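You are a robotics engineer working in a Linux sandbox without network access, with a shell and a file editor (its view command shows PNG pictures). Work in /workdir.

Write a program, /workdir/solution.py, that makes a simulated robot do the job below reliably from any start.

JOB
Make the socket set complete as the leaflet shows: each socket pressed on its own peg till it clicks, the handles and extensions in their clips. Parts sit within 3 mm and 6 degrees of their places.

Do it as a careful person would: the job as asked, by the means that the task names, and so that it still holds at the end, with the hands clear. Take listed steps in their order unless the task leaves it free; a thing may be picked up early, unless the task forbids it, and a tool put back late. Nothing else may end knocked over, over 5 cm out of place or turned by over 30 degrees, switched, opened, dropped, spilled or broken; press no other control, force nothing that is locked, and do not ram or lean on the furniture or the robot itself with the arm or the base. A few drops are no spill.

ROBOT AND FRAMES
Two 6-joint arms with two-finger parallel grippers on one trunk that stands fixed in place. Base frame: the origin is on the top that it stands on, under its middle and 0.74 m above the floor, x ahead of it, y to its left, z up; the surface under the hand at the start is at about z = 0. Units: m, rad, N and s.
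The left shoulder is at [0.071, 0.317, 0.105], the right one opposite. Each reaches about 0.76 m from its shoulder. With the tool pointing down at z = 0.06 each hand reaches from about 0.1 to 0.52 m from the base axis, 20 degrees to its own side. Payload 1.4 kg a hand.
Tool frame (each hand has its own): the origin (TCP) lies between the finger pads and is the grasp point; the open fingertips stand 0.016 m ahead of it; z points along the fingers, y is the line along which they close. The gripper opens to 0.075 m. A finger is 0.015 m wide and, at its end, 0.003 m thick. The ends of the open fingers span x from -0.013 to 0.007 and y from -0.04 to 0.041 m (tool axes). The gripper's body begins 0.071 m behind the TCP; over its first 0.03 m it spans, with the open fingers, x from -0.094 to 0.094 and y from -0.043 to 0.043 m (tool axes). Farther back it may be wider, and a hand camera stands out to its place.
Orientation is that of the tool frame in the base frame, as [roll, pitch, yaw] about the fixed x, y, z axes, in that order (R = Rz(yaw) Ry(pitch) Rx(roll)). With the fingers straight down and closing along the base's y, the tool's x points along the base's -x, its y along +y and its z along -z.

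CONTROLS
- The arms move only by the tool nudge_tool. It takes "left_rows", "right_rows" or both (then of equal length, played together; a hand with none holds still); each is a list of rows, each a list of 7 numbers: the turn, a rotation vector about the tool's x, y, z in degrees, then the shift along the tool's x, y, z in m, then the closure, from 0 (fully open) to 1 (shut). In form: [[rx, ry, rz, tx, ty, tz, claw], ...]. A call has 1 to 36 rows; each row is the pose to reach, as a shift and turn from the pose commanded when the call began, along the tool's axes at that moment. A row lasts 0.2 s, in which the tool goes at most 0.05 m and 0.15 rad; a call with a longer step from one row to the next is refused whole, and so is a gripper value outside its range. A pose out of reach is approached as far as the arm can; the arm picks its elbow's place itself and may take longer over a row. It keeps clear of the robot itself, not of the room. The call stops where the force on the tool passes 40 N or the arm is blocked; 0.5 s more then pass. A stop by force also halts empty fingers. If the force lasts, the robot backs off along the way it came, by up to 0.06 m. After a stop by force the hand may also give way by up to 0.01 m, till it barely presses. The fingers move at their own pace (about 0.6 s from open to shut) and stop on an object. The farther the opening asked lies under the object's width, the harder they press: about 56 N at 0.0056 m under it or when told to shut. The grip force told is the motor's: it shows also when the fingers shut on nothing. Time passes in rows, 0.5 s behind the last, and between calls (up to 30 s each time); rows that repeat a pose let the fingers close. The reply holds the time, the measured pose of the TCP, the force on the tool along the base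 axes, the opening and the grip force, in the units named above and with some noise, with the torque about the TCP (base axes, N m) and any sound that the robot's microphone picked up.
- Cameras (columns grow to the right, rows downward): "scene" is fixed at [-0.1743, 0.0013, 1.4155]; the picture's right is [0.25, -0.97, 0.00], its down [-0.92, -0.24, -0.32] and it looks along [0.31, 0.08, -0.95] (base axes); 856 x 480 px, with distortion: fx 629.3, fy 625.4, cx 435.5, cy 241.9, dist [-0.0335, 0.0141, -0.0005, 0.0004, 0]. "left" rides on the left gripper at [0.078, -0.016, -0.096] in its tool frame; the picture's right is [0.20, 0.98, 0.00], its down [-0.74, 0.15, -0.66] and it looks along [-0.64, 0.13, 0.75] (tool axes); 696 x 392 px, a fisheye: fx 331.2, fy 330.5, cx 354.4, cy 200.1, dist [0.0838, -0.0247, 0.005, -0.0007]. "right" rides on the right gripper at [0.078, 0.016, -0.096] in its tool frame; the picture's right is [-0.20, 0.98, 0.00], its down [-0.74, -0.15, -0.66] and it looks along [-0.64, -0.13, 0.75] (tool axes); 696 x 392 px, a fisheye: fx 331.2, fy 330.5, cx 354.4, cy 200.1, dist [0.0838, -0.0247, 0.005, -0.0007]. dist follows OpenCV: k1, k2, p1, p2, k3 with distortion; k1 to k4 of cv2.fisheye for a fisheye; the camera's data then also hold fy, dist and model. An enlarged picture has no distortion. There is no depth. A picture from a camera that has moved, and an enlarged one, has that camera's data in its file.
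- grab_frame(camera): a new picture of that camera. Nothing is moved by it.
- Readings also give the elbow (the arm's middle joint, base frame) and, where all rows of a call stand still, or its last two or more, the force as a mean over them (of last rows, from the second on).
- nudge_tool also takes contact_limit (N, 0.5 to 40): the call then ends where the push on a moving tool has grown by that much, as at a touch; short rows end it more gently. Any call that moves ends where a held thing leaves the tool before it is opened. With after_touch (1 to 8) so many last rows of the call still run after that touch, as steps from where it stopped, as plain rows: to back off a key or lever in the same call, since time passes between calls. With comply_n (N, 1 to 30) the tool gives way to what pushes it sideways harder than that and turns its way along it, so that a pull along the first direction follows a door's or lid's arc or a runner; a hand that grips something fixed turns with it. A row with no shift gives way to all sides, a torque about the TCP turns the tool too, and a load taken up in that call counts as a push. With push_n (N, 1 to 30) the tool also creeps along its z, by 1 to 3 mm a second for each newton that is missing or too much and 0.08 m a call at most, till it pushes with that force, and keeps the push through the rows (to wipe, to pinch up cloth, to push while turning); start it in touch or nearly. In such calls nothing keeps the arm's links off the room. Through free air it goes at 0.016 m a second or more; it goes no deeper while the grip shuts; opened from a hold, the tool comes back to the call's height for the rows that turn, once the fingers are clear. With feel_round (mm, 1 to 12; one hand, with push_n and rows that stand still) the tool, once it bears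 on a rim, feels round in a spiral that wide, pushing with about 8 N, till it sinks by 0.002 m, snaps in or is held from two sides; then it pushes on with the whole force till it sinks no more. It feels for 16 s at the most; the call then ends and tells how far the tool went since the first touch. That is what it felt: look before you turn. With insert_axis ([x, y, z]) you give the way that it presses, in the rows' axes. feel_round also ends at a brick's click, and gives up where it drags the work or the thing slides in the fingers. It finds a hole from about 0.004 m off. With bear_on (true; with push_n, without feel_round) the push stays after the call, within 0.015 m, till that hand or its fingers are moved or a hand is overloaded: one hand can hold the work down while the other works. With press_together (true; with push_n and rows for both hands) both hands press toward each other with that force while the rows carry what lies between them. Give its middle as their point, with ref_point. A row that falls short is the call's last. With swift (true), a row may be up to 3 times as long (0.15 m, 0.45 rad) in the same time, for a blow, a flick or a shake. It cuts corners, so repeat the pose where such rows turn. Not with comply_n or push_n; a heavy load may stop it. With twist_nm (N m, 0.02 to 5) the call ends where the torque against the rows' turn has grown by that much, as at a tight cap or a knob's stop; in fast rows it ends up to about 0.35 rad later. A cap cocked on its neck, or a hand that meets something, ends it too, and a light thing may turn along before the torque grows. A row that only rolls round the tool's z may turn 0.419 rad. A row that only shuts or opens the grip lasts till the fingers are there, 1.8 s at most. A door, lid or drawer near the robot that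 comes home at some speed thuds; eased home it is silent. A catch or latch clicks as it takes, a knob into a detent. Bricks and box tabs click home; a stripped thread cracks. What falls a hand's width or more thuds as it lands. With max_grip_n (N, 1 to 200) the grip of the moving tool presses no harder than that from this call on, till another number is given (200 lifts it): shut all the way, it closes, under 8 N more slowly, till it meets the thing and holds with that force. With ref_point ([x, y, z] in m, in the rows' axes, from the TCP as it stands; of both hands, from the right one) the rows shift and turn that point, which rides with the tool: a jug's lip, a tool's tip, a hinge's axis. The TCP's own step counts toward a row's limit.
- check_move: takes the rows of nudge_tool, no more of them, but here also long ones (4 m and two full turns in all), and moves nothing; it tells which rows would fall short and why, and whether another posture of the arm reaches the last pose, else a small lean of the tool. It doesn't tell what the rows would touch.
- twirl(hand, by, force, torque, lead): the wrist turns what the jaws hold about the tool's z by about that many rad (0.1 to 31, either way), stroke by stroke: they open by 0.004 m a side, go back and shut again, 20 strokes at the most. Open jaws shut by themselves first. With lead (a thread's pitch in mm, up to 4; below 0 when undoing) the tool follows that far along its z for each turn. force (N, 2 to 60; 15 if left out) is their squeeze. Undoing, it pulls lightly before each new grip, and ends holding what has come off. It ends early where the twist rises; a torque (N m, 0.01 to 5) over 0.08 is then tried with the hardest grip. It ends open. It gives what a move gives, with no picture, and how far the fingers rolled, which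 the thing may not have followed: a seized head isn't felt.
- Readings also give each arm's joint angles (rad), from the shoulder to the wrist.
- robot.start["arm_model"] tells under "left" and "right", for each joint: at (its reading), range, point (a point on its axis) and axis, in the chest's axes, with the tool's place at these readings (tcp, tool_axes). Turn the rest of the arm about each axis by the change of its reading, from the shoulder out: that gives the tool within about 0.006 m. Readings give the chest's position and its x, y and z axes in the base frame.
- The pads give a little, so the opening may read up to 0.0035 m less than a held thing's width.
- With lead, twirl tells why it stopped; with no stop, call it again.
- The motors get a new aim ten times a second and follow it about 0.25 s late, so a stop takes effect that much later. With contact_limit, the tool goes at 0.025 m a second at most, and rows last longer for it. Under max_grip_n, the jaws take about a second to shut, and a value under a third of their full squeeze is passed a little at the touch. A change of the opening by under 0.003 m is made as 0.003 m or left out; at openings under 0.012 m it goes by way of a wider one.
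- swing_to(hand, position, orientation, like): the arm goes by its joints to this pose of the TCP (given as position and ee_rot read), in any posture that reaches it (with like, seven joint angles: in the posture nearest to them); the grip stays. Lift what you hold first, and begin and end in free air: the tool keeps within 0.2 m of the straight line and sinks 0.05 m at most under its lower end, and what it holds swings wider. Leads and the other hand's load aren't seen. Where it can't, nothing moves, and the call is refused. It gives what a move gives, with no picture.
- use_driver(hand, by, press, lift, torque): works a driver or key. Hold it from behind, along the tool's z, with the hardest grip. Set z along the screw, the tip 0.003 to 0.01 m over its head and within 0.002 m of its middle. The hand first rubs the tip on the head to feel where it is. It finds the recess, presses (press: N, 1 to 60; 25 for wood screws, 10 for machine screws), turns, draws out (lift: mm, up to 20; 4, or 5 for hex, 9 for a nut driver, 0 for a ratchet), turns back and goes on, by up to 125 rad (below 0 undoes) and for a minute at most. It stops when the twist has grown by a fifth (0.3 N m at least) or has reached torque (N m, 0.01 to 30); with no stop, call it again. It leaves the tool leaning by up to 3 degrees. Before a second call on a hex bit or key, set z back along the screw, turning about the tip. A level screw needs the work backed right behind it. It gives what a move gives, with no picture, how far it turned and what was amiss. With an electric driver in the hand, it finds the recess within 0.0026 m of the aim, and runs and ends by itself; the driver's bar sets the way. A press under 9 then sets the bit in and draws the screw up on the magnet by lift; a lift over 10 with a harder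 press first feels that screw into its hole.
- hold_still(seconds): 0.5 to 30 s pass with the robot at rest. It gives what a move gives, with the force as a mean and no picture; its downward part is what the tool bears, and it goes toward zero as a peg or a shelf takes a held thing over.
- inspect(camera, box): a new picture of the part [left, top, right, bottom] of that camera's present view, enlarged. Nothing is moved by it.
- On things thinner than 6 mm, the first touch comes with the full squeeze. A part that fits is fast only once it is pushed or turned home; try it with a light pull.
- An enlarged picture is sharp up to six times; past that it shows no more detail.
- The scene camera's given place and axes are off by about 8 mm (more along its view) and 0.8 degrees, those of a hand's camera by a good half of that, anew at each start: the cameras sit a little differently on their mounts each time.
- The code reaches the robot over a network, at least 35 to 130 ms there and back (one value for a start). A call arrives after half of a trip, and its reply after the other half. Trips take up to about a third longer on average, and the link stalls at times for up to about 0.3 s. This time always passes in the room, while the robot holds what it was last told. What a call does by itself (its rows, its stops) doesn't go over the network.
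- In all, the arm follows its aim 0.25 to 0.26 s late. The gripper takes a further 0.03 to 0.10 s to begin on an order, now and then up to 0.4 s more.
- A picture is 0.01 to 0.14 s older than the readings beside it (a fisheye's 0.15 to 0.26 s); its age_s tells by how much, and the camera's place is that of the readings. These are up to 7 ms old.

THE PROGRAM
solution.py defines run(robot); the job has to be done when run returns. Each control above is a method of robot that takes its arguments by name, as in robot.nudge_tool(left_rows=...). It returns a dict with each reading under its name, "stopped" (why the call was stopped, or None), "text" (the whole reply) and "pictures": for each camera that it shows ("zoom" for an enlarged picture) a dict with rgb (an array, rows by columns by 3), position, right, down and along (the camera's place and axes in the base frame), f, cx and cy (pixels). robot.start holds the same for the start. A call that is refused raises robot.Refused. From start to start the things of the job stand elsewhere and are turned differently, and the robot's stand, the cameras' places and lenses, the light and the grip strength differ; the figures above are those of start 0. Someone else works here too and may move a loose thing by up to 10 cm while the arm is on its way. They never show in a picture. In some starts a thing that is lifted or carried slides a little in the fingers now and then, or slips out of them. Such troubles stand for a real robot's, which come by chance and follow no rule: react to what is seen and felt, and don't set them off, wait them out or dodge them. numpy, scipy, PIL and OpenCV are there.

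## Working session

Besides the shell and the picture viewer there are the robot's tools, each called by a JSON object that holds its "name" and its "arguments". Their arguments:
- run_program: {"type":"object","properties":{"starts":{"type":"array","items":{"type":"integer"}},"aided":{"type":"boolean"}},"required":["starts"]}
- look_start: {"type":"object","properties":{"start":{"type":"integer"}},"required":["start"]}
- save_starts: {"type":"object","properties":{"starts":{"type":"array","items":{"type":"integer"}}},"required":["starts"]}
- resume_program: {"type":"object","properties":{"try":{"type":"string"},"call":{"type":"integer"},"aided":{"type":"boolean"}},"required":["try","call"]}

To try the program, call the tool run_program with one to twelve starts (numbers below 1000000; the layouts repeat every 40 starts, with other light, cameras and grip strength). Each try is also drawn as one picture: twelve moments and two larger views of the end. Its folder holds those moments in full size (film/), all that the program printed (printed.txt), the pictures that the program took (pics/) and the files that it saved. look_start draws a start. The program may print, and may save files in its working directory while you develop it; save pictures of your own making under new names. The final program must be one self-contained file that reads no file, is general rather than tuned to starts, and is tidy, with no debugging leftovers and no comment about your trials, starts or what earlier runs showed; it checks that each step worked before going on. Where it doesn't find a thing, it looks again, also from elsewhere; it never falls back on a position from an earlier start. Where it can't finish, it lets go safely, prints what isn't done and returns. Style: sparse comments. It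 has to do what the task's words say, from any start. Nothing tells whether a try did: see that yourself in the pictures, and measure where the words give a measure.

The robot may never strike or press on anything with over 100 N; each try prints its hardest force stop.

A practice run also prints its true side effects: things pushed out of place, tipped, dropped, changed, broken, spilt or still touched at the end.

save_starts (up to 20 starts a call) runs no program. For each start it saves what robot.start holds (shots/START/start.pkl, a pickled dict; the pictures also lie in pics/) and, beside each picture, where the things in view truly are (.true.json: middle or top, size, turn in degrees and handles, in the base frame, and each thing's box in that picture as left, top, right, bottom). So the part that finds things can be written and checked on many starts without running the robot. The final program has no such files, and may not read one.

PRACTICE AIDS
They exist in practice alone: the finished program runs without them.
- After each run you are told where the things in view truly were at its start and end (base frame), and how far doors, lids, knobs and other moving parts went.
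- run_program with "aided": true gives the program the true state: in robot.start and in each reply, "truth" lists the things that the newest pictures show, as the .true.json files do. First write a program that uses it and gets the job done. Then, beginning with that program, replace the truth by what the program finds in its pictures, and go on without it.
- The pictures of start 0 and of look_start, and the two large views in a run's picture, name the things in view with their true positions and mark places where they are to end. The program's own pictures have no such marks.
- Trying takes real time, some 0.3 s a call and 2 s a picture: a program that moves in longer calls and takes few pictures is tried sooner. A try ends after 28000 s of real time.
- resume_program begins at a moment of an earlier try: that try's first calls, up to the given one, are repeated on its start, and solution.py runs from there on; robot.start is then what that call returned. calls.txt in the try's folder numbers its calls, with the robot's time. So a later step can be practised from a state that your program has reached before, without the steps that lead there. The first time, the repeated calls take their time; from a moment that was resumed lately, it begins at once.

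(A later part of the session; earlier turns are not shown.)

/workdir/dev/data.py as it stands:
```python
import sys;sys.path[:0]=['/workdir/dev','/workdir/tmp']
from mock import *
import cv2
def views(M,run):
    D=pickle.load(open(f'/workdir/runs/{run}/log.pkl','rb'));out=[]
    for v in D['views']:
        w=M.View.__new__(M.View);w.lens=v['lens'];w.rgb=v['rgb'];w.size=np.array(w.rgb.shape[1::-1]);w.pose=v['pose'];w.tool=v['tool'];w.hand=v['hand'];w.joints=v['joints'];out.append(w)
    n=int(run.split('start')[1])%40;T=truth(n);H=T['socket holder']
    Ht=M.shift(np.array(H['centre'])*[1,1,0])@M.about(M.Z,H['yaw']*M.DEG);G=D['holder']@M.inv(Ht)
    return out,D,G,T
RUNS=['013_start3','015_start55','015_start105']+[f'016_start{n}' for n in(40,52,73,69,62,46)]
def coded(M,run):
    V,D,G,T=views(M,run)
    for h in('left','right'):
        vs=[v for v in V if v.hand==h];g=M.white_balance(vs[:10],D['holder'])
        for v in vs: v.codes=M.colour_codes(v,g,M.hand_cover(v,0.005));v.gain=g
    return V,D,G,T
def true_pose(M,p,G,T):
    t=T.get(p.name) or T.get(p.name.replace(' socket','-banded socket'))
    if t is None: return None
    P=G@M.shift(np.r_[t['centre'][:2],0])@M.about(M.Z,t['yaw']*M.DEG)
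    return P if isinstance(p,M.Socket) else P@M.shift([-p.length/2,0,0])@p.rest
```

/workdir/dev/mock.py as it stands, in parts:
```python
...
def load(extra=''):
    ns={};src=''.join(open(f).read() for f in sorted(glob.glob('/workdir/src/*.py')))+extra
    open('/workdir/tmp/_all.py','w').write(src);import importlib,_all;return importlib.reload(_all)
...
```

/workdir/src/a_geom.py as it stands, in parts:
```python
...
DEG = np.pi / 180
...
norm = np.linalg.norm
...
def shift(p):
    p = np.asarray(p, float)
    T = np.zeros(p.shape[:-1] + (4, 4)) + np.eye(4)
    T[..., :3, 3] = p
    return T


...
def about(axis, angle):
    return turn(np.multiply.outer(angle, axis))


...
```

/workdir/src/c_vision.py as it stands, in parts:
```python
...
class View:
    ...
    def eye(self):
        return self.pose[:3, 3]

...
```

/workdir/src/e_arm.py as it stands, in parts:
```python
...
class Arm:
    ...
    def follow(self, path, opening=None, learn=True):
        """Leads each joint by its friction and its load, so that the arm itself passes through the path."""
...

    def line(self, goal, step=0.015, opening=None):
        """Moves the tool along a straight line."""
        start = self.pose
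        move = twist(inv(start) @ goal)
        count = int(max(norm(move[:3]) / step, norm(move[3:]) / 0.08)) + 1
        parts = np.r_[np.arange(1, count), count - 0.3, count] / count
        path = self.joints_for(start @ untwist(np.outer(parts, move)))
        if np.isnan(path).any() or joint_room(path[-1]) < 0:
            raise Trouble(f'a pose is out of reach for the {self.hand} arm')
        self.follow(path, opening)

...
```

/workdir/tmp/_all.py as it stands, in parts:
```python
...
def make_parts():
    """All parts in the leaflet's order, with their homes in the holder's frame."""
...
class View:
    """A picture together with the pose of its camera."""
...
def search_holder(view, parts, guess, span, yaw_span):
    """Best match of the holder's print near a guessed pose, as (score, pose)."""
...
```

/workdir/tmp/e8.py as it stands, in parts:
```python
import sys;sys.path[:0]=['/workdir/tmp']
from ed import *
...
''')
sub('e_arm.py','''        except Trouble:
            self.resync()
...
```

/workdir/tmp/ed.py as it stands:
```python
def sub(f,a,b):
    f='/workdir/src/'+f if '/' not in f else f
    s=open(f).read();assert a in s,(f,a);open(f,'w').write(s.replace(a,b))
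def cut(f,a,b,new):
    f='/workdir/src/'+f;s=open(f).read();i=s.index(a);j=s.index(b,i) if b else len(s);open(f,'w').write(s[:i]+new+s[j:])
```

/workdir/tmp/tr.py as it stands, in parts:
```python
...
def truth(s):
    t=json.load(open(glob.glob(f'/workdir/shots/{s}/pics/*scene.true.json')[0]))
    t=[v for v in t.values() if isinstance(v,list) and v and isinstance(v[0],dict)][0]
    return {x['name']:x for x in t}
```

{"name": "run_program", "arguments": {"starts": [61,76,92,86,44,95], "aided": true}}

```text
start 61: the program ran to its end; ended at 245 s after 114 calls; force stops 0; side effects: none; picture: runs/037_start61/film.png
truly, at the start (base frame, m): socket holder middle [0.296, -0.114, 0.018], turned -91.0 degrees; ratchet handle middle [0.455, 0.35, 0.017], turned 14.0 degrees; short extension middle [0.42, -0.467, 0.01], turned -106.0 degrees; long extension middle [0.405, -0.56, 0.009], turned 5.0 degrees; spinner handle middle [0.491, 0.2, 0.013], turned -103.0 degrees; red-banded socket middle [0.173, 0.127, 0.021], turned -114.0 degrees; orange-banded socket middle [0.103, -0.471, 0.021], turned -44.0 degrees; yellow-banded socket middle [0.285, 0.186, 0.021], turned 70.0 degrees; green-banded socket middle [0.287, -0.436, 0.021], turned 73.0 degrees; teal-banded socket middle [0.352, 0.263, 0.019], turned -116.0 degrees; blue-banded socket middle [0.238, -0.352, 0.019], turned -79.0 degrees; purple-banded socket middle [0.236, 0.25, 0.019], turned 10.0 degrees; pink-banded socket middle [0.442, -0.315, 0.019], turned -179.0 degrees; brown-banded socket middle [0.206, 0.19, 0.019], turned -25.0 degrees; white-banded socket middle [0.138, -0.289, 0.019], turned -53.0 degrees; black-banded socket middle [0.285, 0.293, 0.019], turned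 125.0 degrees
truly, at the end (base frame, m): socket holder middle [0.296, -0.114, 0.018], turned -91.0 degrees; ratchet handle middle [0.455, 0.35, 0.017], turned 14.0 degrees; short extension middle [0.42, -0.467, 0.01], turned -106.0 degrees; long extension middle [0.405, -0.56, 0.009], turned 5.0 degrees; spinner handle middle [0.491, 0.2, 0.013], turned -103.0 degrees; red-banded socket middle [0.173, 0.127, 0.021], turned -114.0 degrees; orange-banded socket middle [0.103, -0.471, 0.021], turned -44.0 degrees; yellow-banded socket middle [0.285, 0.186, 0.021], turned 70.0 degrees; green-banded socket middle [0.287, -0.436, 0.021], turned 73.0 degrees; teal-banded socket middle [0.352, 0.263, 0.019], turned -116.0 degrees; blue-banded socket middle [0.238, -0.352, 0.019], turned -79.0 degrees; purple-banded socket middle [0.236, 0.25, 0.019], turned 10.0 degrees; pink-banded socket middle [0.442, -0.315, 0.019], turned -179.0 degrees; brown-banded socket middle [0.206, 0.19, 0.019], turned -25.0 degrees; white-banded socket middle [0.138, -0.289, 0.019], turned -53.0 degrees; black-banded socket middle [0.285, 0.293, 0.019], turned 125.0 degrees
Traceback (most recent call last):
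  File "solution.py", line 1813, in run
    job.complete();job.withdraw()
    ~~~~~~~~~~~~^^
  File "solution.py", line 1740, in complete
    self.put_home(part)
    ~~~~~~~~~~~~~^^^^^^
  File "solution.py", line 1724, in put_home
    self.carry(leg)
    ~~~~~~~~~~^^^^^
  File "solution.py", line 1679, in carry
    self.pick(part, leg)
    ~~~~~~~~~^^^^^^^^^^^
  File "solution.py", line 1531, in pick
    arm.line(part.pose @ grip, learn=False)
    ~~~~~~~~^^^^^^^^^^^^^^^^^^^^^^^^^^^^^^^
TypeError: Arm.line() got an unexpected keyword argument 'learn'

real 243 calls 114

start 76: the program ran to its end; ended at 253 s after 123 calls; force stops 0; side effects: none; picture: runs/037_start76/film.png
truly, at the start (base frame, m): socket holder middle [0.319, 0.084, 0.018], turned -97.0 degrees; ratchet handle middle [0.436, 0.545, 0.017], turned -12.0 degrees; short extension middle [0.423, -0.179, 0.01], turned -87.0 degrees; long extension middle [0.335, -0.348, 0.009], turned 0.0 degrees; spinner handle middle [0.443, 0.379, 0.013], turned -92.0 degrees; red-banded socket middle [0.144, 0.282, 0.021], turned -101.0 degrees; orange-banded socket middle [0.173, -0.311, 0.021], turned -24.0 degrees; yellow-banded socket middle [0.29, 0.396, 0.021], turned 73.0 degrees; green-banded socket middle [0.166, -0.203, 0.021], turned 85.0 degrees; teal-banded socket middle [0.354, 0.46, 0.019], turned -144.0 degrees; blue-banded socket middle [0.111, -0.121, 0.019], turned -69.0 degrees; purple-banded socket middle [0.178, 0.458, 0.019], turned -3.0 degrees; pink-banded socket middle [0.217, -0.173, 0.019], turned 130.0 degrees; brown-banded socket middle [0.19, 0.385, 0.019], turned -44.0 degrees; white-banded socket middle [0.181, -0.255, 0.019], turned -83.0 degrees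; black-banded socket middle [0.243, 0.476, 0.019], turned 113.0 degrees
truly, at the end (base frame, m): socket holder middle [0.319, 0.084, 0.018], turned -97.0 degrees; ratchet handle middle [0.436, 0.545, 0.017], turned -12.0 degrees; short extension middle [0.423, -0.179, 0.01], turned -87.0 degrees; long extension middle [0.335, -0.348, 0.009], turned 0.0 degrees; spinner handle middle [0.443, 0.379, 0.013], turned -92.0 degrees; red-banded socket middle [0.144, 0.282, 0.021], turned -101.0 degrees; orange-banded socket middle [0.173, -0.311, 0.021], turned -24.0 degrees; yellow-banded socket middle [0.29, 0.396, 0.021], turned 73.0 degrees; green-banded socket middle [0.166, -0.203, 0.021], turned 85.0 degrees; teal-banded socket middle [0.354, 0.46, 0.019], turned -144.0 degrees; blue-banded socket middle [0.111, -0.121, 0.019], turned -69.0 degrees; purple-banded socket middle [0.178, 0.458, 0.019], turned -3.0 degrees; pink-banded socket middle [0.217, -0.173, 0.019], turned 130.0 degrees; brown-banded socket middle [0.19, 0.385, 0.019], turned -44.0 degrees; white-banded socket middle [0.181, -0.255, 0.019], turned -83.0 degrees; black-banded socket middle [0.243, 0.476, 0.019], turned 113.0 degrees
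Traceback (most recent call last):
  File "solution.py", line 1813, in run
    job.complete();job.withdraw()
    ~~~~~~~~~~~~^^
  File "solution.py", line 1740, in complete
    self.put_home(part)
    ~~~~~~~~~~~~~^^^^^^
  File "solution.py", line 1724, in put_home
    self.carry(leg)
    ~~~~~~~~~~^^^^^
  File "solution.py", line 1679, in carry
    self.pick(part, leg)
    ~~~~~~~~~^^^^^^^^^^^
  File "solution.py", line 1531, in pick
    arm.line(part.pose @ grip, learn=False)
    ~~~~~~~~^^^^^^^^^^^^^^^^^^^^^^^^^^^^^^^
TypeError: Arm.line() got an unexpected keyword argument 'learn'

real 271 calls 123

start 92: the program ran to its end; ended at 225 s after 114 calls; force stops 0; side effects: none; picture: runs/037_start92/film.png
truly, at the start (base frame, m): socket holder middle [0.288, 0.084, 0.018], turned -87.0 degrees; ratchet handle middle [0.264, 0.569, 0.017], turned 1.0 degrees; short extension middle [0.348, -0.236, 0.01], turned -82.0 degrees; long extension middle [0.319, -0.367, 0.009], turned -16.0 degrees; spinner handle middle [0.401, 0.398, 0.013], turned -90.0 degrees; red-banded socket middle [0.153, 0.314, 0.021], turned -91.0 degrees; orange-banded socket middle [0.175, -0.294, 0.021], turned -22.0 degrees; yellow-banded socket middle [0.276, 0.388, 0.021], turned 103.0 degrees; green-banded socket middle [0.287, -0.234, 0.021], turned 74.0 degrees; teal-banded socket middle [0.335, 0.473, 0.019], turned -135.0 degrees; blue-banded socket middle [0.083, -0.076, 0.019], turned -67.0 degrees; purple-banded socket middle [0.152, 0.418, 0.019], turned 9.0 degrees; pink-banded socket middle [0.39, -0.149, 0.019], turned 156.0 degrees; brown-banded socket middle [0.218, 0.399, 0.019], turned -54.0 degrees; white-banded socket middle [0.133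, -0.156, 0.019], turned -71.0 degrees; black-banded socket middle [0.219, 0.472, 0.019], turned 74.0 degrees
truly, at the end (base frame, m): socket holder middle [0.288, 0.084, 0.018], turned -87.0 degrees; ratchet handle middle [0.264, 0.569, 0.017], turned 1.0 degrees; short extension middle [0.348, -0.236, 0.01], turned -82.0 degrees; long extension middle [0.319, -0.367, 0.009], turned -16.0 degrees; spinner handle middle [0.401, 0.398, 0.013], turned -90.0 degrees; red-banded socket middle [0.153, 0.314, 0.021], turned -91.0 degrees; orange-banded socket middle [0.175, -0.294, 0.021], turned -22.0 degrees; yellow-banded socket middle [0.276, 0.388, 0.021], turned 103.0 degrees; green-banded socket middle [0.287, -0.234, 0.021], turned 74.0 degrees; teal-banded socket middle [0.335, 0.473, 0.019], turned -135.0 degrees; blue-banded socket middle [0.083, -0.076, 0.019], turned -67.0 degrees; purple-banded socket middle [0.152, 0.418, 0.019], turned 9.0 degrees; pink-banded socket middle [0.39, -0.149, 0.019], turned 156.0 degrees; brown-banded socket middle [0.218, 0.399, 0.019], turned -54.0 degrees; white-banded socket middle [0.133, -0.156, 0.019], turned -71.0 degrees; black-banded socket middle [0.219, 0.472, 0.019], turned 74.0 degrees
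Traceback (most recent call last):
  File "solution.py", line 1813, in run
    job.complete();job.withdraw()
    ~~~~~~~~~~~~^^
  File "solution.py", line 1740, in complete
    self.put_home(part)
    ~~~~~~~~~~~~~^^^^^^
  File "solution.py", line 1724, in put_home
    self.carry(leg)
    ~~~~~~~~~~^^^^^
  File "solution.py", line 1679, in carry
    self.pick(part, leg)
    ~~~~~~~~~^^^^^^^^^^^
  File "solution.py", line 1531, in pick
    arm.line(part.pose @ grip, learn=False)
    ~~~~~~~~^^^^^^^^^^^^^^^^^^^^^^^^^^^^^^^
TypeError: Arm.line() got an unexpected keyword argument 'learn'

real 238 calls 114

start 86: the program ran to its end; ended at 1857 s after 1150 calls; force stops 0; side effects: none; picture: runs/037_start86/film.png
truly, at the start (base frame, m): socket holder middle [0.353, -0.017, 0.018], turned -93.0 degrees; ratchet handle middle [0.414, 0.456, 0.017], turned 12.0 degrees; short extension middle [0.451, -0.349, 0.01], turned -57.0 degrees; long extension middle [0.21, -0.444, 0.009], turned 8.0 degrees; spinner handle middle [0.449, 0.3, 0.013], turned -96.0 degrees; red-banded socket middle [0.193, 0.221, 0.021], turned -60.0 degrees; orange-banded socket middle [0.156, -0.382, 0.021], turned -2.0 degrees; yellow-banded socket middle [0.291, 0.296, 0.021], turned 80.0 degrees; green-banded socket middle [0.291, -0.317, 0.021], turned 68.0 degrees; teal-banded socket middle [0.38, 0.349, 0.019], turned -125.0 degrees; blue-banded socket middle [0.168, -0.15, 0.019], turned -51.0 degrees; purple-banded socket middle [0.214, 0.371, 0.019], turned -35.0 degrees; pink-banded socket middle [0.359, -0.252, 0.019], turned 167.0 degrees; brown-banded socket middle [0.239, 0.303, 0.019], turned -62.0 degrees; white-banded socket middle [0.186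, -0.215, 0.019], turned -38.0 degrees; black-banded socket middle [0.36, 0.292, 0.019], turned 93.0 degrees
truly, at the end (base frame, m): socket holder middle [0.353, -0.017, 0.018], turned -93.0 degrees; ratchet handle middle [0.414, 0.456, 0.017], turned 12.0 degrees; short extension middle [0.451, -0.349, 0.01], turned -57.0 degrees; long extension middle [0.21, -0.444, 0.009], turned 8.0 degrees; spinner handle middle [0.449, 0.3, 0.013], turned -96.0 degrees; red-banded socket middle [0.193, 0.221, 0.021], turned -60.0 degrees; orange-banded socket middle [0.156, -0.382, 0.021], turned -2.0 degrees; yellow-banded socket middle [0.291, 0.296, 0.021], turned 80.0 degrees; green-banded socket middle [0.291, -0.317, 0.021], turned 68.0 degrees; teal-banded socket middle [0.38, 0.349, 0.019], turned -125.0 degrees; blue-banded socket middle [0.168, -0.15, 0.019], turned -51.0 degrees; purple-banded socket middle [0.214, 0.371, 0.019], turned -35.0 degrees; brown-banded socket middle [0.239, 0.303, 0.019], turned -62.0 degrees; white-banded socket middle [0.186, -0.215, 0.019], turned -38.0 degrees; black-banded socket middle [0.36, 0.292, 0.019], turned 93.0 degrees; grey-banded socket middle [0.346, -0.403, 0.019], turned 139.0 degrees
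w
    self.send(aims + aims[-1:], opening)
    ~~~~~~~~~^^^^^^^^^^^^^^^^^^^^^^^^^^^
  File "solution.py", line 1781, in _s
    try: _send(self,aims,opening)
         ~~~~~^^^^^^^^^^^^^^^^^^^
  File "solution.py", line 820, in send
    self.command('nudge_tool', **{f'{self.hand}_rows': table.tolist()})
    ~~~~~~~~~~~~^^^^^^^^^^^^^^^^^^^^^^^^^^^^^^^^^^^^^^^^^^^^^^^^^^^^^^^
  File "solution.py", line 789, in command
    self.reply = getattr(self.robot, control)(**arguments)
                 ~~~~~~~~~~~~~~~~~~~~~~~~~~~~^^^^^^^^^^^^^
  File "solution.py", line 1763, in f
    if CALLS[0]>1150: raise SystemError('call cap')
                      ^^^^^^^^^^^^^^^^^^^^^^^^^^^^^
SystemError: call cap

real 1146 calls 1151

start 44: the program ran to its end; ended at 233 s after 115 calls; force stops 0; side effects: none; picture: runs/037_start44/film.png
truly, at the start (base frame, m): socket holder middle [0.287, 0.199, 0.018], turned -90.0 degrees; ratchet handle middle [0.438, 0.655, 0.017], turned 8.0 degrees; short extension middle [0.351, -0.189, 0.01], turned -91.0 degrees; long extension middle [0.272, -0.29, 0.009], turned 3.0 degrees; spinner handle middle [0.525, 0.398, 0.013], turned -125.0 degrees; red-banded socket middle [0.153, 0.443, 0.021], turned -99.0 degrees; orange-banded socket middle [0.123, -0.104, 0.021], turned -15.0 degrees; yellow-banded socket middle [0.217, 0.42, 0.021], turned 84.0 degrees; green-banded socket middle [0.285, -0.112, 0.021], turned 61.0 degrees; teal-banded socket middle [0.473, 0.53, 0.019], turned -158.0 degrees; blue-banded socket middle [0.125, -0.004, 0.019], turned -62.0 degrees; purple-banded socket middle [0.278, 0.61, 0.019], turned -45.0 degrees; pink-banded socket middle [0.391, -0.029, 0.019], turned 137.0 degrees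; brown-banded socket middle [0.159, 0.518, 0.019], turned -44.0 degrees; white-banded socket middle [0.21, -0.085, 0.019], turned -34.0 degrees; black-banded socket middle [0.308, 0.543, 0.019], turned 126.0 degrees
truly, at the end (base frame, m): socket holder middle [0.287, 0.199, 0.018], turned -90.0 degrees; ratchet handle middle [0.438, 0.655, 0.017], turned 8.0 degrees; short extension middle [0.351, -0.189, 0.01], turned -91.0 degrees; long extension middle [0.272, -0.29, 0.009], turned 3.0 degrees; spinner handle middle [0.525, 0.398, 0.013], turned -125.0 degrees; red-banded socket middle [0.153, 0.443, 0.021], turned -99.0 degrees; orange-banded socket middle [0.123, -0.104, 0.021], turned -15.0 degrees; yellow-banded socket middle [0.217, 0.42, 0.021], turned 84.0 degrees; green-banded socket middle [0.285, -0.112, 0.021], turned 61.0 degrees; teal-banded socket middle [0.473, 0.53, 0.019], turned -158.0 degrees; blue-banded socket middle [0.125, -0.004, 0.019], turned -62.0 degrees; purple-banded socket middle [0.278, 0.61, 0.019], turned -45.0 degrees; pink-banded socket middle [0.391, -0.029, 0.019], turned 137.0 degrees; brown-banded socket middle [0.159, 0.518, 0.019], turned -44.0 degrees; white-banded socket middle [0.21, -0.085, 0.019], turned -34.0 degrees; black-banded socket middle [0.308, 0.543, 0.019], turned 126.0 degrees
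Traceback (most recent call last):
  File "solution.py", line 1813, in run
    job.complete();job.withdraw()
    ~~~~~~~~~~~~^^
  File "solution.py", line 1740, in complete
    self.put_home(part)
    ~~~~~~~~~~~~~^^^^^^
  File "solution.py", line 1724, in put_home
    self.carry(leg)
    ~~~~~~~~~~^^^^^
  File "solution.py", line 1679, in carry
    self.pick(part, leg)
    ~~~~~~~~~^^^^^^^^^^^
  File "solution.py", line 1531, in pick
    arm.line(part.pose @ grip, learn=False)
    ~~~~~~~~^^^^^^^^^^^^^^^^^^^^^^^^^^^^^^^
TypeError: Arm.line() got an unexpected keyword argument 'learn'

real 247 calls 115

start 95: the program ran to its end; ended at 245 s after 120 calls; force stops 0; side effects: none; picture: runs/037_start95/film.png
truly, at the start (base frame, m): socket holder middle [0.276, -0.224, 0.018], turned -85.0 degrees; ratchet handle middle [0.245, 0.243, 0.017], turned -13.0 degrees; short extension middle [0.355, -0.583, 0.01], turned -83.0 degrees; long extension middle [0.323, -0.666, 0.009], turned -1.0 degrees; spinner handle middle [0.513, 0.058, 0.013], turned -115.0 degrees; red-banded socket middle [0.152, 0.02, 0.021], turned -71.0 degrees; orange-banded socket middle [0.096, -0.535, 0.021], turned 28.0 degrees; yellow-banded socket middle [0.279, 0.099, 0.021], turned 68.0 degrees; green-banded socket middle [0.3, -0.523, 0.021], turned 75.0 degrees; teal-banded socket middle [0.342, 0.152, 0.019], turned -137.0 degrees; blue-banded socket middle [0.168, -0.483, 0.019], turned -103.0 degrees; purple-banded socket middle [0.156, 0.088, 0.019], turned 19.0 degrees; pink-banded socket middle [0.368, -0.457, 0.019], turned -177.0 degrees; brown-banded socket middle [0.08, -0.038, 0.019], turned -12.0 degrees; white-banded socket middle [0.161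, -0.533, 0.019], turned -72.0 degrees; black-banded socket middle [0.281, 0.161, 0.019], turned 118.0 degrees
truly, at the end (base frame, m): socket holder middle [0.276, -0.224, 0.018], turned -85.0 degrees; ratchet handle middle [0.245, 0.243, 0.017], turned -13.0 degrees; short extension middle [0.355, -0.583, 0.01], turned -83.0 degrees; long extension middle [0.323, -0.666, 0.009], turned -1.0 degrees; spinner handle middle [0.513, 0.058, 0.013], turned -115.0 degrees; red-banded socket middle [0.152, 0.02, 0.021], turned -71.0 degrees; orange-banded socket middle [0.096, -0.535, 0.021], turned 28.0 degrees; yellow-banded socket middle [0.279, 0.099, 0.021], turned 68.0 degrees; green-banded socket middle [0.3, -0.523, 0.021], turned 75.0 degrees; teal-banded socket middle [0.342, 0.152, 0.019], turned -137.0 degrees; blue-banded socket middle [0.168, -0.483, 0.019], turned -103.0 degrees; purple-banded socket middle [0.156, 0.088, 0.019], turned 19.0 degrees; pink-banded socket middle [0.368, -0.457, 0.019], turned -177.0 degrees; brown-banded socket middle [0.08, -0.038, 0.019], turned -12.0 degrees; white-banded socket middle [0.161, -0.533, 0.019], turned -72.0 degrees; black-banded socket middle [0.281, 0.161, 0.019], turned 118.0 degrees
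Traceback (most recent call last):
  File "solution.py", line 1813, in run
    job.complete();job.withdraw()
    ~~~~~~~~~~~~^^
  File "solution.py", line 1740, in complete
    self.put_home(part)
    ~~~~~~~~~~~~~^^^^^^
  File "solution.py", line 1724, in put_home
    self.carry(leg)
    ~~~~~~~~~~^^^^^
  File "solution.py", line 1679, in carry
    self.pick(part, leg)
    ~~~~~~~~~^^^^^^^^^^^
  File "solution.py", line 1531, in pick
    arm.line(part.pose @ grip, learn=False)
    ~~~~~~~~^^^^^^^^^^^^^^^^^^^^^^^^^^^^^^^
TypeError: Arm.line() got an unexpected keyword argument 'learn'

real 246 calls 120
```

```bash
cd /workdir && python - <<'EOF'
import sys;sys.path[:0]=['/workdir/tmp']
from ed import *
sub('e_arm.py','def line(self, goal, step=0.015, opening=None):','def line(self, goal, step=0.015, learn=True):')
sub('e_arm.py','''for the {self.hand} arm')
        self.follow(path, opening)''','''for the {self.hand} arm')
        self.follow(path, learn=learn)''')
EOF
grep -v "holder \|CHECK" runs/037_start86/notes.txt | cut -c1-140 | awk 'NR<=45' | grep -v "identify.*\[[6-9]"; rm -rf runs/0[0-2]*/pics runs/03[0-6]*/pics runs/037*/pics; du -sh runs
```

```text
116   identify ratchet handle [4.2, 3.7]
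116   identify spinner handle [4.6, 3.3]
116   identify long extension [3.0, 2.8]
116   identify short extension [5.1, 4.5]
116   identify deep red socket [1.6]
116   identify deep yellow socket [2.0, 1.3]
116   identify deep green socket [4.4]
116   identify deep blue socket [3.9]
116   identify red socket [2.0]
116   identify orange socket [2.9]
116   identify yellow socket [4.9, 1.3]
116   identify green socket [2.4, 1.8]
116   identify teal socket [3.3, 2.4]
116   identify blue socket [2.5, 2.3]
116   identify purple socket [3.7, 2.7]
116   identify pink socket [2.5, 2.0]
116   identify brown socket [3.4, 1.8]
116   identify white socket [2.4, 2.3]
116   identify black socket [3.4, 2.7]
116   identify grey socket [3.7, 3.7]
205     TEXT nudge_tool the right forearm leant on something, up to 12 N | stopped in row 6 (right hand): the arm was blocked; the commanded
205 TOUR the right arm stopped: stopped in row 6 (right hand): the arm was blocked; the commanded pose is now the measured one
207     TEXT nudge_tool the right forearm leant on something, up to 8 N
213   identify red socket [2.9, 1.6]
248     TEXT nudge_tool the right forearm leant on something, up to 15 N | stopped in row 5 (right hand): the arm was blocked; the commanded
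248 TOUR the right arm stopped: stopped in row 5 (right hand): the arm was blocked; the commanded pose is now the measured one
313   identify red socket [2.9]
378     TEXT nudge_tool the right forearm leant on something, up to 8 N
380     TEXT nudge_tool the right forearm leant on something, up to 9 N
407   identify red socket [2.6]
454     TEXT nudge_tool the right forearm leant on something, up to 16 N | stopped in row 9 (right hand): the arm was blocked (forearm on so
454 TOUR the right arm stopped: stopped in row 9 (right hand): the arm was blocked (forearm on something outside); the commanded pose is now
506   identify orange socket [3.3]
600   identify orange socket [2.1]
633     TEXT nudge_tool the right forearm leant on something, up to 12 N | stopped in row 5 (right hand): the arm was blocked; the commanded
633 TOUR the right arm stopped: stopped in row 5 (right hand): the arm was blocked; the commanded pose is now the measured one
635     TEXT nudge_tool the right forearm leant on something, up to 12 N | stopped in row 13 (right hand): the arm was blocked (forearm on s
635 TOUR the right arm stopped: stopped in row 13 (right hand): the arm was blocked (forearm on something outside); the commanded pose is no
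699   identify orange socket [1.7]
699 NO WAY yellow socket [283.2, 291.3, 21.0]
796     TEXT nudge_tool the right forearm leant on something, up to 11 N
797   identify green socket [2.9, 2.4]
798     TEXT nudge_tool the right forearm leant on something, up to 9 N
895   identify green socket [2.7, 2.1]
986     TEXT nudge_tool the right forearm leant on something, up to 5 N
3.1G	runs
```

```bash
cd /workdir && (git init -q 2>/dev/null; printf 'runs\nshots\nstart*\n*.pkl\n*.png\n*.npy\n__pycache__\n' > .gitignore; git add -A >/dev/null 2>&1; git -c user.name=me -c user.email=a@b commit -qm wip 2>&1 | tail -1); head -48 runs/037_start86/notes.txt | cut -c1-100 | sed 's/  */ /g' | paste - - ; python - <<'EOF'
import pickle,glob,numpy as np
np.set_printoptions(precision=3,suppress=True,linewidth=200)
for f in ['/workdir/runs/037_start86/ck_116.pkl','/workdir/runs/035_start46/ck_115.pkl']:
    st=pickle.load(open(f,'rb'));H=st['world']['holder'];print(H[:3,3],np.degrees(np.arctan2(H[1,0],H[0,0])),st['world']['leaflet'][:3,3])
    for a in st['arms']: print(a['errors'],a['gain'])
EOF
ls runs/037_start86 | head
```

```text
bash: line 194: git: command not found
7 holder 1.0 199.0 0.11 [-18.1, 43.2, -1.3]	7 holder 1.0 199.0 0.11 [-18.1, 43.2, -1.3]
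9 holder 1.0 108.0 0.07 [-55.2, 2.9, 6.8]	9 holder 1.0 108.0 0.07 [-55.2, 2.9, 6.8]
12 holder 1.0 204.0 0.1 [-57.9, 70.5, 41.7]	12 holder 1.0 204.0 0.1 [-57.9, 70.5, 41.7]
14 holder 1.0 215.0 0.14 [10.0, -20.9, 27.8]	14 holder 1.0 215.0 0.14 [10.0, -20.9, 27.8]
16 holder 1.0 128.0 0.07 [-25.7, 2.2, -20.4]	16 holder 1.0 128.0 0.07 [-25.7, 2.2, -20.4]
18 holder 1.0 81.0 0.08 [-59.7, -48.7, -22.4]	18 holder 1.0 81.0 0.08 [-59.7, -48.7, -22.4]
20 holder 1.0 72.0 0.05 [-22.9, -42.4, 1.2]	20 holder 1.0 72.0 0.05 [-22.9, -42.4, 1.2]
22 holder 1.0 151.0 0.08 [3.0, 63.6, -0.4]	22 holder 1.0 151.0 0.08 [3.0, 63.6, -0.4]
24 holder 1.0 92.0 0.08 [7.5, 8.7, 2.3]	24 holder 1.0 92.0 0.08 [7.5, 8.7, 2.3]
26 holder 1.0 144.0 0.09 [-18.8, 18.2, -4.7]	26 holder 1.0 144.0 0.09 [-18.8, 18.2, -4.7]
29 holder 1.0 187.0 0.1 [-38.1, 40.2, 38.0]	29 holder 1.0 187.0 0.1 [-38.1, 40.2, 38.0]
31 holder 1.0 192.0 0.1 [-28.1, 13.1, -36.5]	31 holder 1.0 192.0 0.1 [-28.1, 13.1, -36.5]
33 holder 1.0 87.0 0.06 [-7.9, 29.0, 43.4]	33 holder 1.0 87.0 0.06 [-7.9, 29.0, 43.4]
35 holder 1.0 182.0 0.1 [-66.1, 12.7, 14.1]	35 holder 1.0 182.0 0.1 [-66.1, 12.7, 14.1]
37 holder 1.0 167.0 0.09 [-31.9, 29.3, 39.8]	37 holder 1.0 167.0 0.09 [-31.9, 29.3, 39.8]
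39 holder 1.0 104.0 0.07 [-35.7, 11.0, 27.4]	39 holder 1.0 104.0 0.07 [-35.7, 11.0, 27.4]
41 holder 1.0 98.0 0.06 [-2.0, 96.6, -1.2]	41 holder 1.0 98.0 0.06 [-2.0, 96.6, -1.2]
43 holder 1.0 67.0 0.08 [67.1, 65.4, -8.1]	43 holder 1.0 67.0 0.08 [67.1, 65.4, -8.1]
46 holder 1.0 134.0 0.06 [-41.7, -10.9, 45.3]	46 holder 1.0 134.0 0.06 [-41.7, -10.9, 45.3]
48 holder 1.0 183.0 0.08 [-67.3, -84.1, -1.1]	48 holder 1.0 183.0 0.08 [-67.3, -84.1, -1.1]
50 holder 0.0 83.0 0.07 [0.2, -0.2, 0.8]	52 holder 0.0 21.0 0.12 [0.1, -0.3, -0.4]
54 holder 0.0 39.0 0.12 [0.3, -0.8, -1.0]	56 holder 0.0 58.0 0.03 [1.6, -0.1, -0.2]
58 holder 0.0 0.0 0.0 [-0.0, 0.0, 0.0]	60 holder 0.0 104.0 0.11 [-0.8, 1.6, 0.3]
62 holder 0.0 166.0 0.09 [-1.6, 1.3, 1.2]	64 holder 0.0 149.0 0.1 [4.4, 2.3, 0.5]
[ 0.559 -0.075  0.   ] -92.49999999999999 [ 0.645 -0.048  0.   ]
[0. 0. 0. 0. 0. 0. 0. 0. 0. 0. 0. 0. 0. 0. 0. 0. 0. 0.] [1.022 1.04  1.091]
[0. 0. 0. 0. 0. 0. 0. 0. 0. 0. 0. 0. 0. 0. 0. 0. 0. 0.] [1.127 1.158 1.203]
[ 0.348 -0.002  0.   ] -92.49999999999999 [0.497 0.001 0.   ]
[-0.012  0.008 -0.005  0.001 -0.008 -0.005 -0.     0.01  -0.021  0.005 -0.069 -0.023 -0.001  0.003 -0.001 -0.005 -0.003 -0.001] [0.905 0.869 0.838]
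[ 0.007  0.014 -0.003 -0.001 -0.015  0.013  0.001  0.009  0.005  0.03   0.031  0.021 -0.001  0.001 -0.001 -0.007 -0.002  0.001] [1.07  0.959 0.894]
calls.txt
ck_116.pkl
ck_407.pkl
ck_699.pkl
ck_993.pkl
film
film.png
log.pkl
moves.pkl
notes.txt
```

```bash
cd /workdir && mkdir -p bak && cat > bk.sh <<'EOF'
#!/bin/bash
cd /workdir; tar czf bak/src_$(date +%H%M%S)_$1.tgz src dev/*.py
EOF
chmod +x bk.sh; ./bk.sh a; ls runs/037_start86/film | head -3; python - <<'EOF'
import cv2,glob
f=sorted(glob.glob('/workdir/runs/037_start86/film/*'))[0];im=cv2.imread(f);print(im.shape)
EOF
```

```text
00_0s.png
01_49s.png
02_94s.png
(400, 640, 3)
```

{"name": "save_starts", "arguments": {"starts": [86]}}

```text
shots/86: start.pkl, pics/000_scene.true.json, pics/000_right.true.json, pics/000_left.true.json
```

View /workdir/shots/86/pics/000_scene.png

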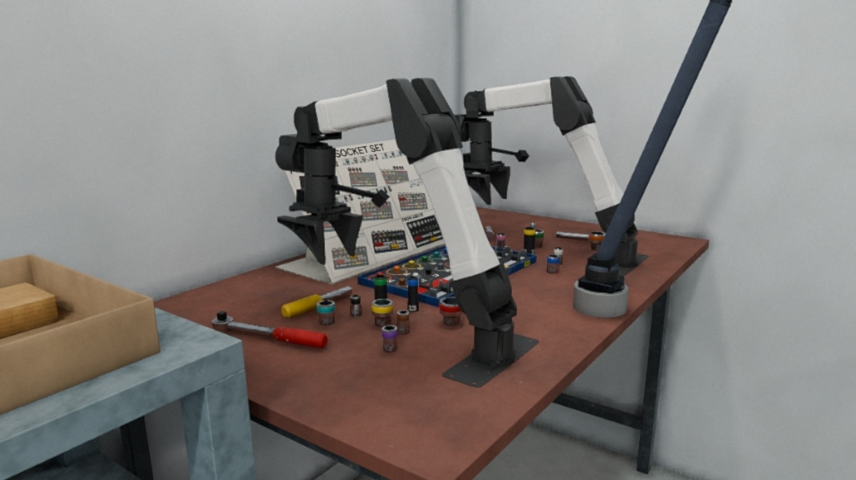

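{"name": "save_starts", "arguments": {"starts": [200,201,202,203,204,205,206,207,208,209,210,211,212,213,214,215,216,217,218,219]}}

```text
shots/200: start.pkl, pics/000_scene.true.json, pics/000_right.true.json, pics/000_left.true.json
shots/201: start.pkl, pics/000_scene.true.json, pics/000_right.true.json, pics/000_left.true.json
shots/202: start.pkl, pics/000_scene.true.json, pics/000_right.true.json, pics/000_left.true.json
shots/203: start.pkl, pics/000_scene.true.json, pics/000_right.true.json, pics/000_left.true.json
shots/204: start.pkl, pics/000_scene.true.json, pics/000_right.true.json, pics/000_left.true.json
shots/205: start.pkl, pics/000_scene.true.json, pics/000_right.true.json, pics/000_left.true.json
shots/206: start.pkl, pics/000_scene.true.json, pics/000_right.true.json, pics/000_left.true.json
shots/207: start.pkl, pics/000_scene.true.json, pics/000_right.true.json, pics/000_left.true.json
shots/208: start.pkl, pics/000_scene.true.json, pics/000_right.true.json, pics/000_left.true.json
shots/209: start.pkl, pics/000_scene.true.json, pics/000_right.true.json, pics/000_left.true.json
shots/210: start.pkl, pics/000_scene.true.json, pics/000_right.true.json, pics/000_left.true.json
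shots/211: start.pkl, pics/000_scene.true.json, pics/000_right.true.json, pics/000_left.true.json
shots/212: start.pkl, pics/000_scene.true.json, pics/000_right.true.json, pics/000_left.true.json
shots/213: start.pkl, pics/000_scene.true.json, pics/000_right.true.json, pics/000_left.true.json
shots/214: start.pkl, pics/000_scene.true.json, pics/000_right.true.json, pics/000_left.true.json
shots/215: start.pkl, pics/000_scene.true.json, pics/000_right.true.json, pics/000_left.true.json
shots/216: start.pkl, pics/000_scene.true.json, pics/000_right.true.json, pics/000_left.true.json
shots/217: start.pkl, pics/000_scene.true.json, pics/000_right.true.json, pics/000_left.true.json
shots/218: start.pkl, pics/000_scene.true.json, pics/000_right.true.json, pics/000_left.true.json
shots/219: start.pkl, pics/000_scene.true.json, pics/000_right.true.json, pics/000_left.true.json
```

```bash
cd /workdir && cat > tmp/t_scene.py <<'EOF'
import sys,os;sys.path[:0]=['/workdir/dev']
from data import *
M=load();from _all import *
np.set_printoptions(precision=2,suppress=True,linewidth=200)
for n in sorted(map(int,os.listdir('shots'))):
    st=pickle.load(open(f'shots/{n}/start.pkl','rb'));v=View(st['pictures']['scene']);H=truth(n)['socket holder']
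    s,T=search_holder(v,make_parts(),shift(X*.3)@about(Z,-np.pi/2),.36,20*DEG)
    e=norm(T[:2,3]-H['centre'][:2])
    if v.eye[2]<1.2 or e>.03 or s<.2: print(n,v.eye,round(v.lens['f']),'score',round(s,2),'err',round(e,3))
print(len(os.listdir('shots')))
C=np.array([truth(n)['socket holder']['centre'][:2]+[truth(n)['socket holder']['yaw']] for n in range(40)]);print(C.min(0),C.max(0))
EOF
python tmp/t_scene.py
```

```text
1 [ 0.01 -0.16  1.15] 601 score 0.7 err 0.017
2 [-0.17 -0.29  1.1 ] 629 score 0.49 err 0.027
3 [-0.04 -0.02  1.1 ] 619 score 0.69 err 0.027
4 [-0.1  -0.23  0.97] 451 score 0.63 err 0.006
6 [-0.22  0.74  1.13] 629 score 0.4 err 0.02
7 [-0.03 -0.14  1.13] 629 score 0.72 err 0.011
10 [-0.12 -0.27  1.11] 503 score 0.58 err 0.023
12 [-0.5   1.14  0.51] 629 score 0.18 err 0.219
13 [0.01 0.06 1.15] 629 score 0.67 err 0.019
14 [ 0.02 -0.02  1.16] 456 score 0.7 err 0.014
15 [-0.45 -0.71  0.52] 625 score 0.29 err 0.016
16 [-0.1   0.38  0.92] 588 score 0.68 err 0.019
17 [-0.17  0.53  1.2 ] 628 score 0.6 err 0.013
19 [ 0.05 -0.08  1.11] 376 score 0.63 err 0.006
21 [-0.05 -0.07  1.15] 629 score 0.65 err 0.015
23 [-0.17 -0.02  1.47] 629 score 0.46 err 0.037
25 [-0.22  0.38  0.82] 551 score 0.58 err 0.012
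26 [-0.02 -0.41  1.1 ] 495 score 0.55 err 0.026
28 [0.   0.65 0.86] 439 score 0.46 err 0.004
29 [-0.38  0.58  0.74] 591 score 0.4 err 0.015
30 [0.02 0.07 1.13] 517 score 0.72 err 0.014
31 [-0.08 -0.02  0.63] 316 score 0.64 err 0.011
32 [-0.1   0.02  0.61] 309 score 0.6 err 0.004
33 [-0.56  1.    0.61] 629 score 0.22 err 0.047
35 [ 0.01 -0.01  1.11] 607 score 0.69 err 0.007
36 [-0.11  0.01  1.07] 575 score 0.7 err 0.025
37 [-0.03  0.07  1.1 ] 629 score 0.7 err 0.009
38 [-0.05 -0.18  1.09] 484 score 0.63 err 0.01
39 [-0.25  0.64  0.89] 520 score 0.41 err 0.012
86 [-0.38  1.09  0.45] 629 score 0.14 err 0.387
200 [-0.4   1.3   0.45] 629 score 0.23 err 0.033
201 [-0.13 -0.16  1.11] 629 score 0.7 err 0.009
203 [-0.06 -0.06  1.11] 629 score 0.67 err 0.023
204 [-0.01  0.09  1.1 ] 532 score 0.75 err 0.015
206 [-0.51  0.99  1.32] 629 score 0.38 err 0.03
207 [-0.01 -0.15  1.14] 620 score 0.75 err 0.029
208 [-0.4   0.87  0.5 ] 629 score 0.32 err 0.009
209 [0.   0.06 1.14] 511 score 0.7 err 0.013
210 [-0.02 -0.24  1.14] 498 score 0.62 err 0.007
212 [-0.19  0.26  1.43] 629 score 0.68 err 0.036
213 [-0.29 -0.43  0.84] 572 score 0.57 err 0.031
214 [-0.48  1.32  0.51] 629 score 0.27 err 0.01
216 [-0.22  0.41  0.84] 570 score 0.58 err 0.02
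217 [-0.1  -0.02  0.61] 322 score 0.57 err 0.008
218 [-0.16 -0.22  0.97] 460 score 0.66 err 0.018
219 [ 0.01 -0.08  1.1 ] 385 score 0.64 err 0.013
61
[  0.27  -0.27 -99.  ] [  0.36   0.2  -82.  ]
```

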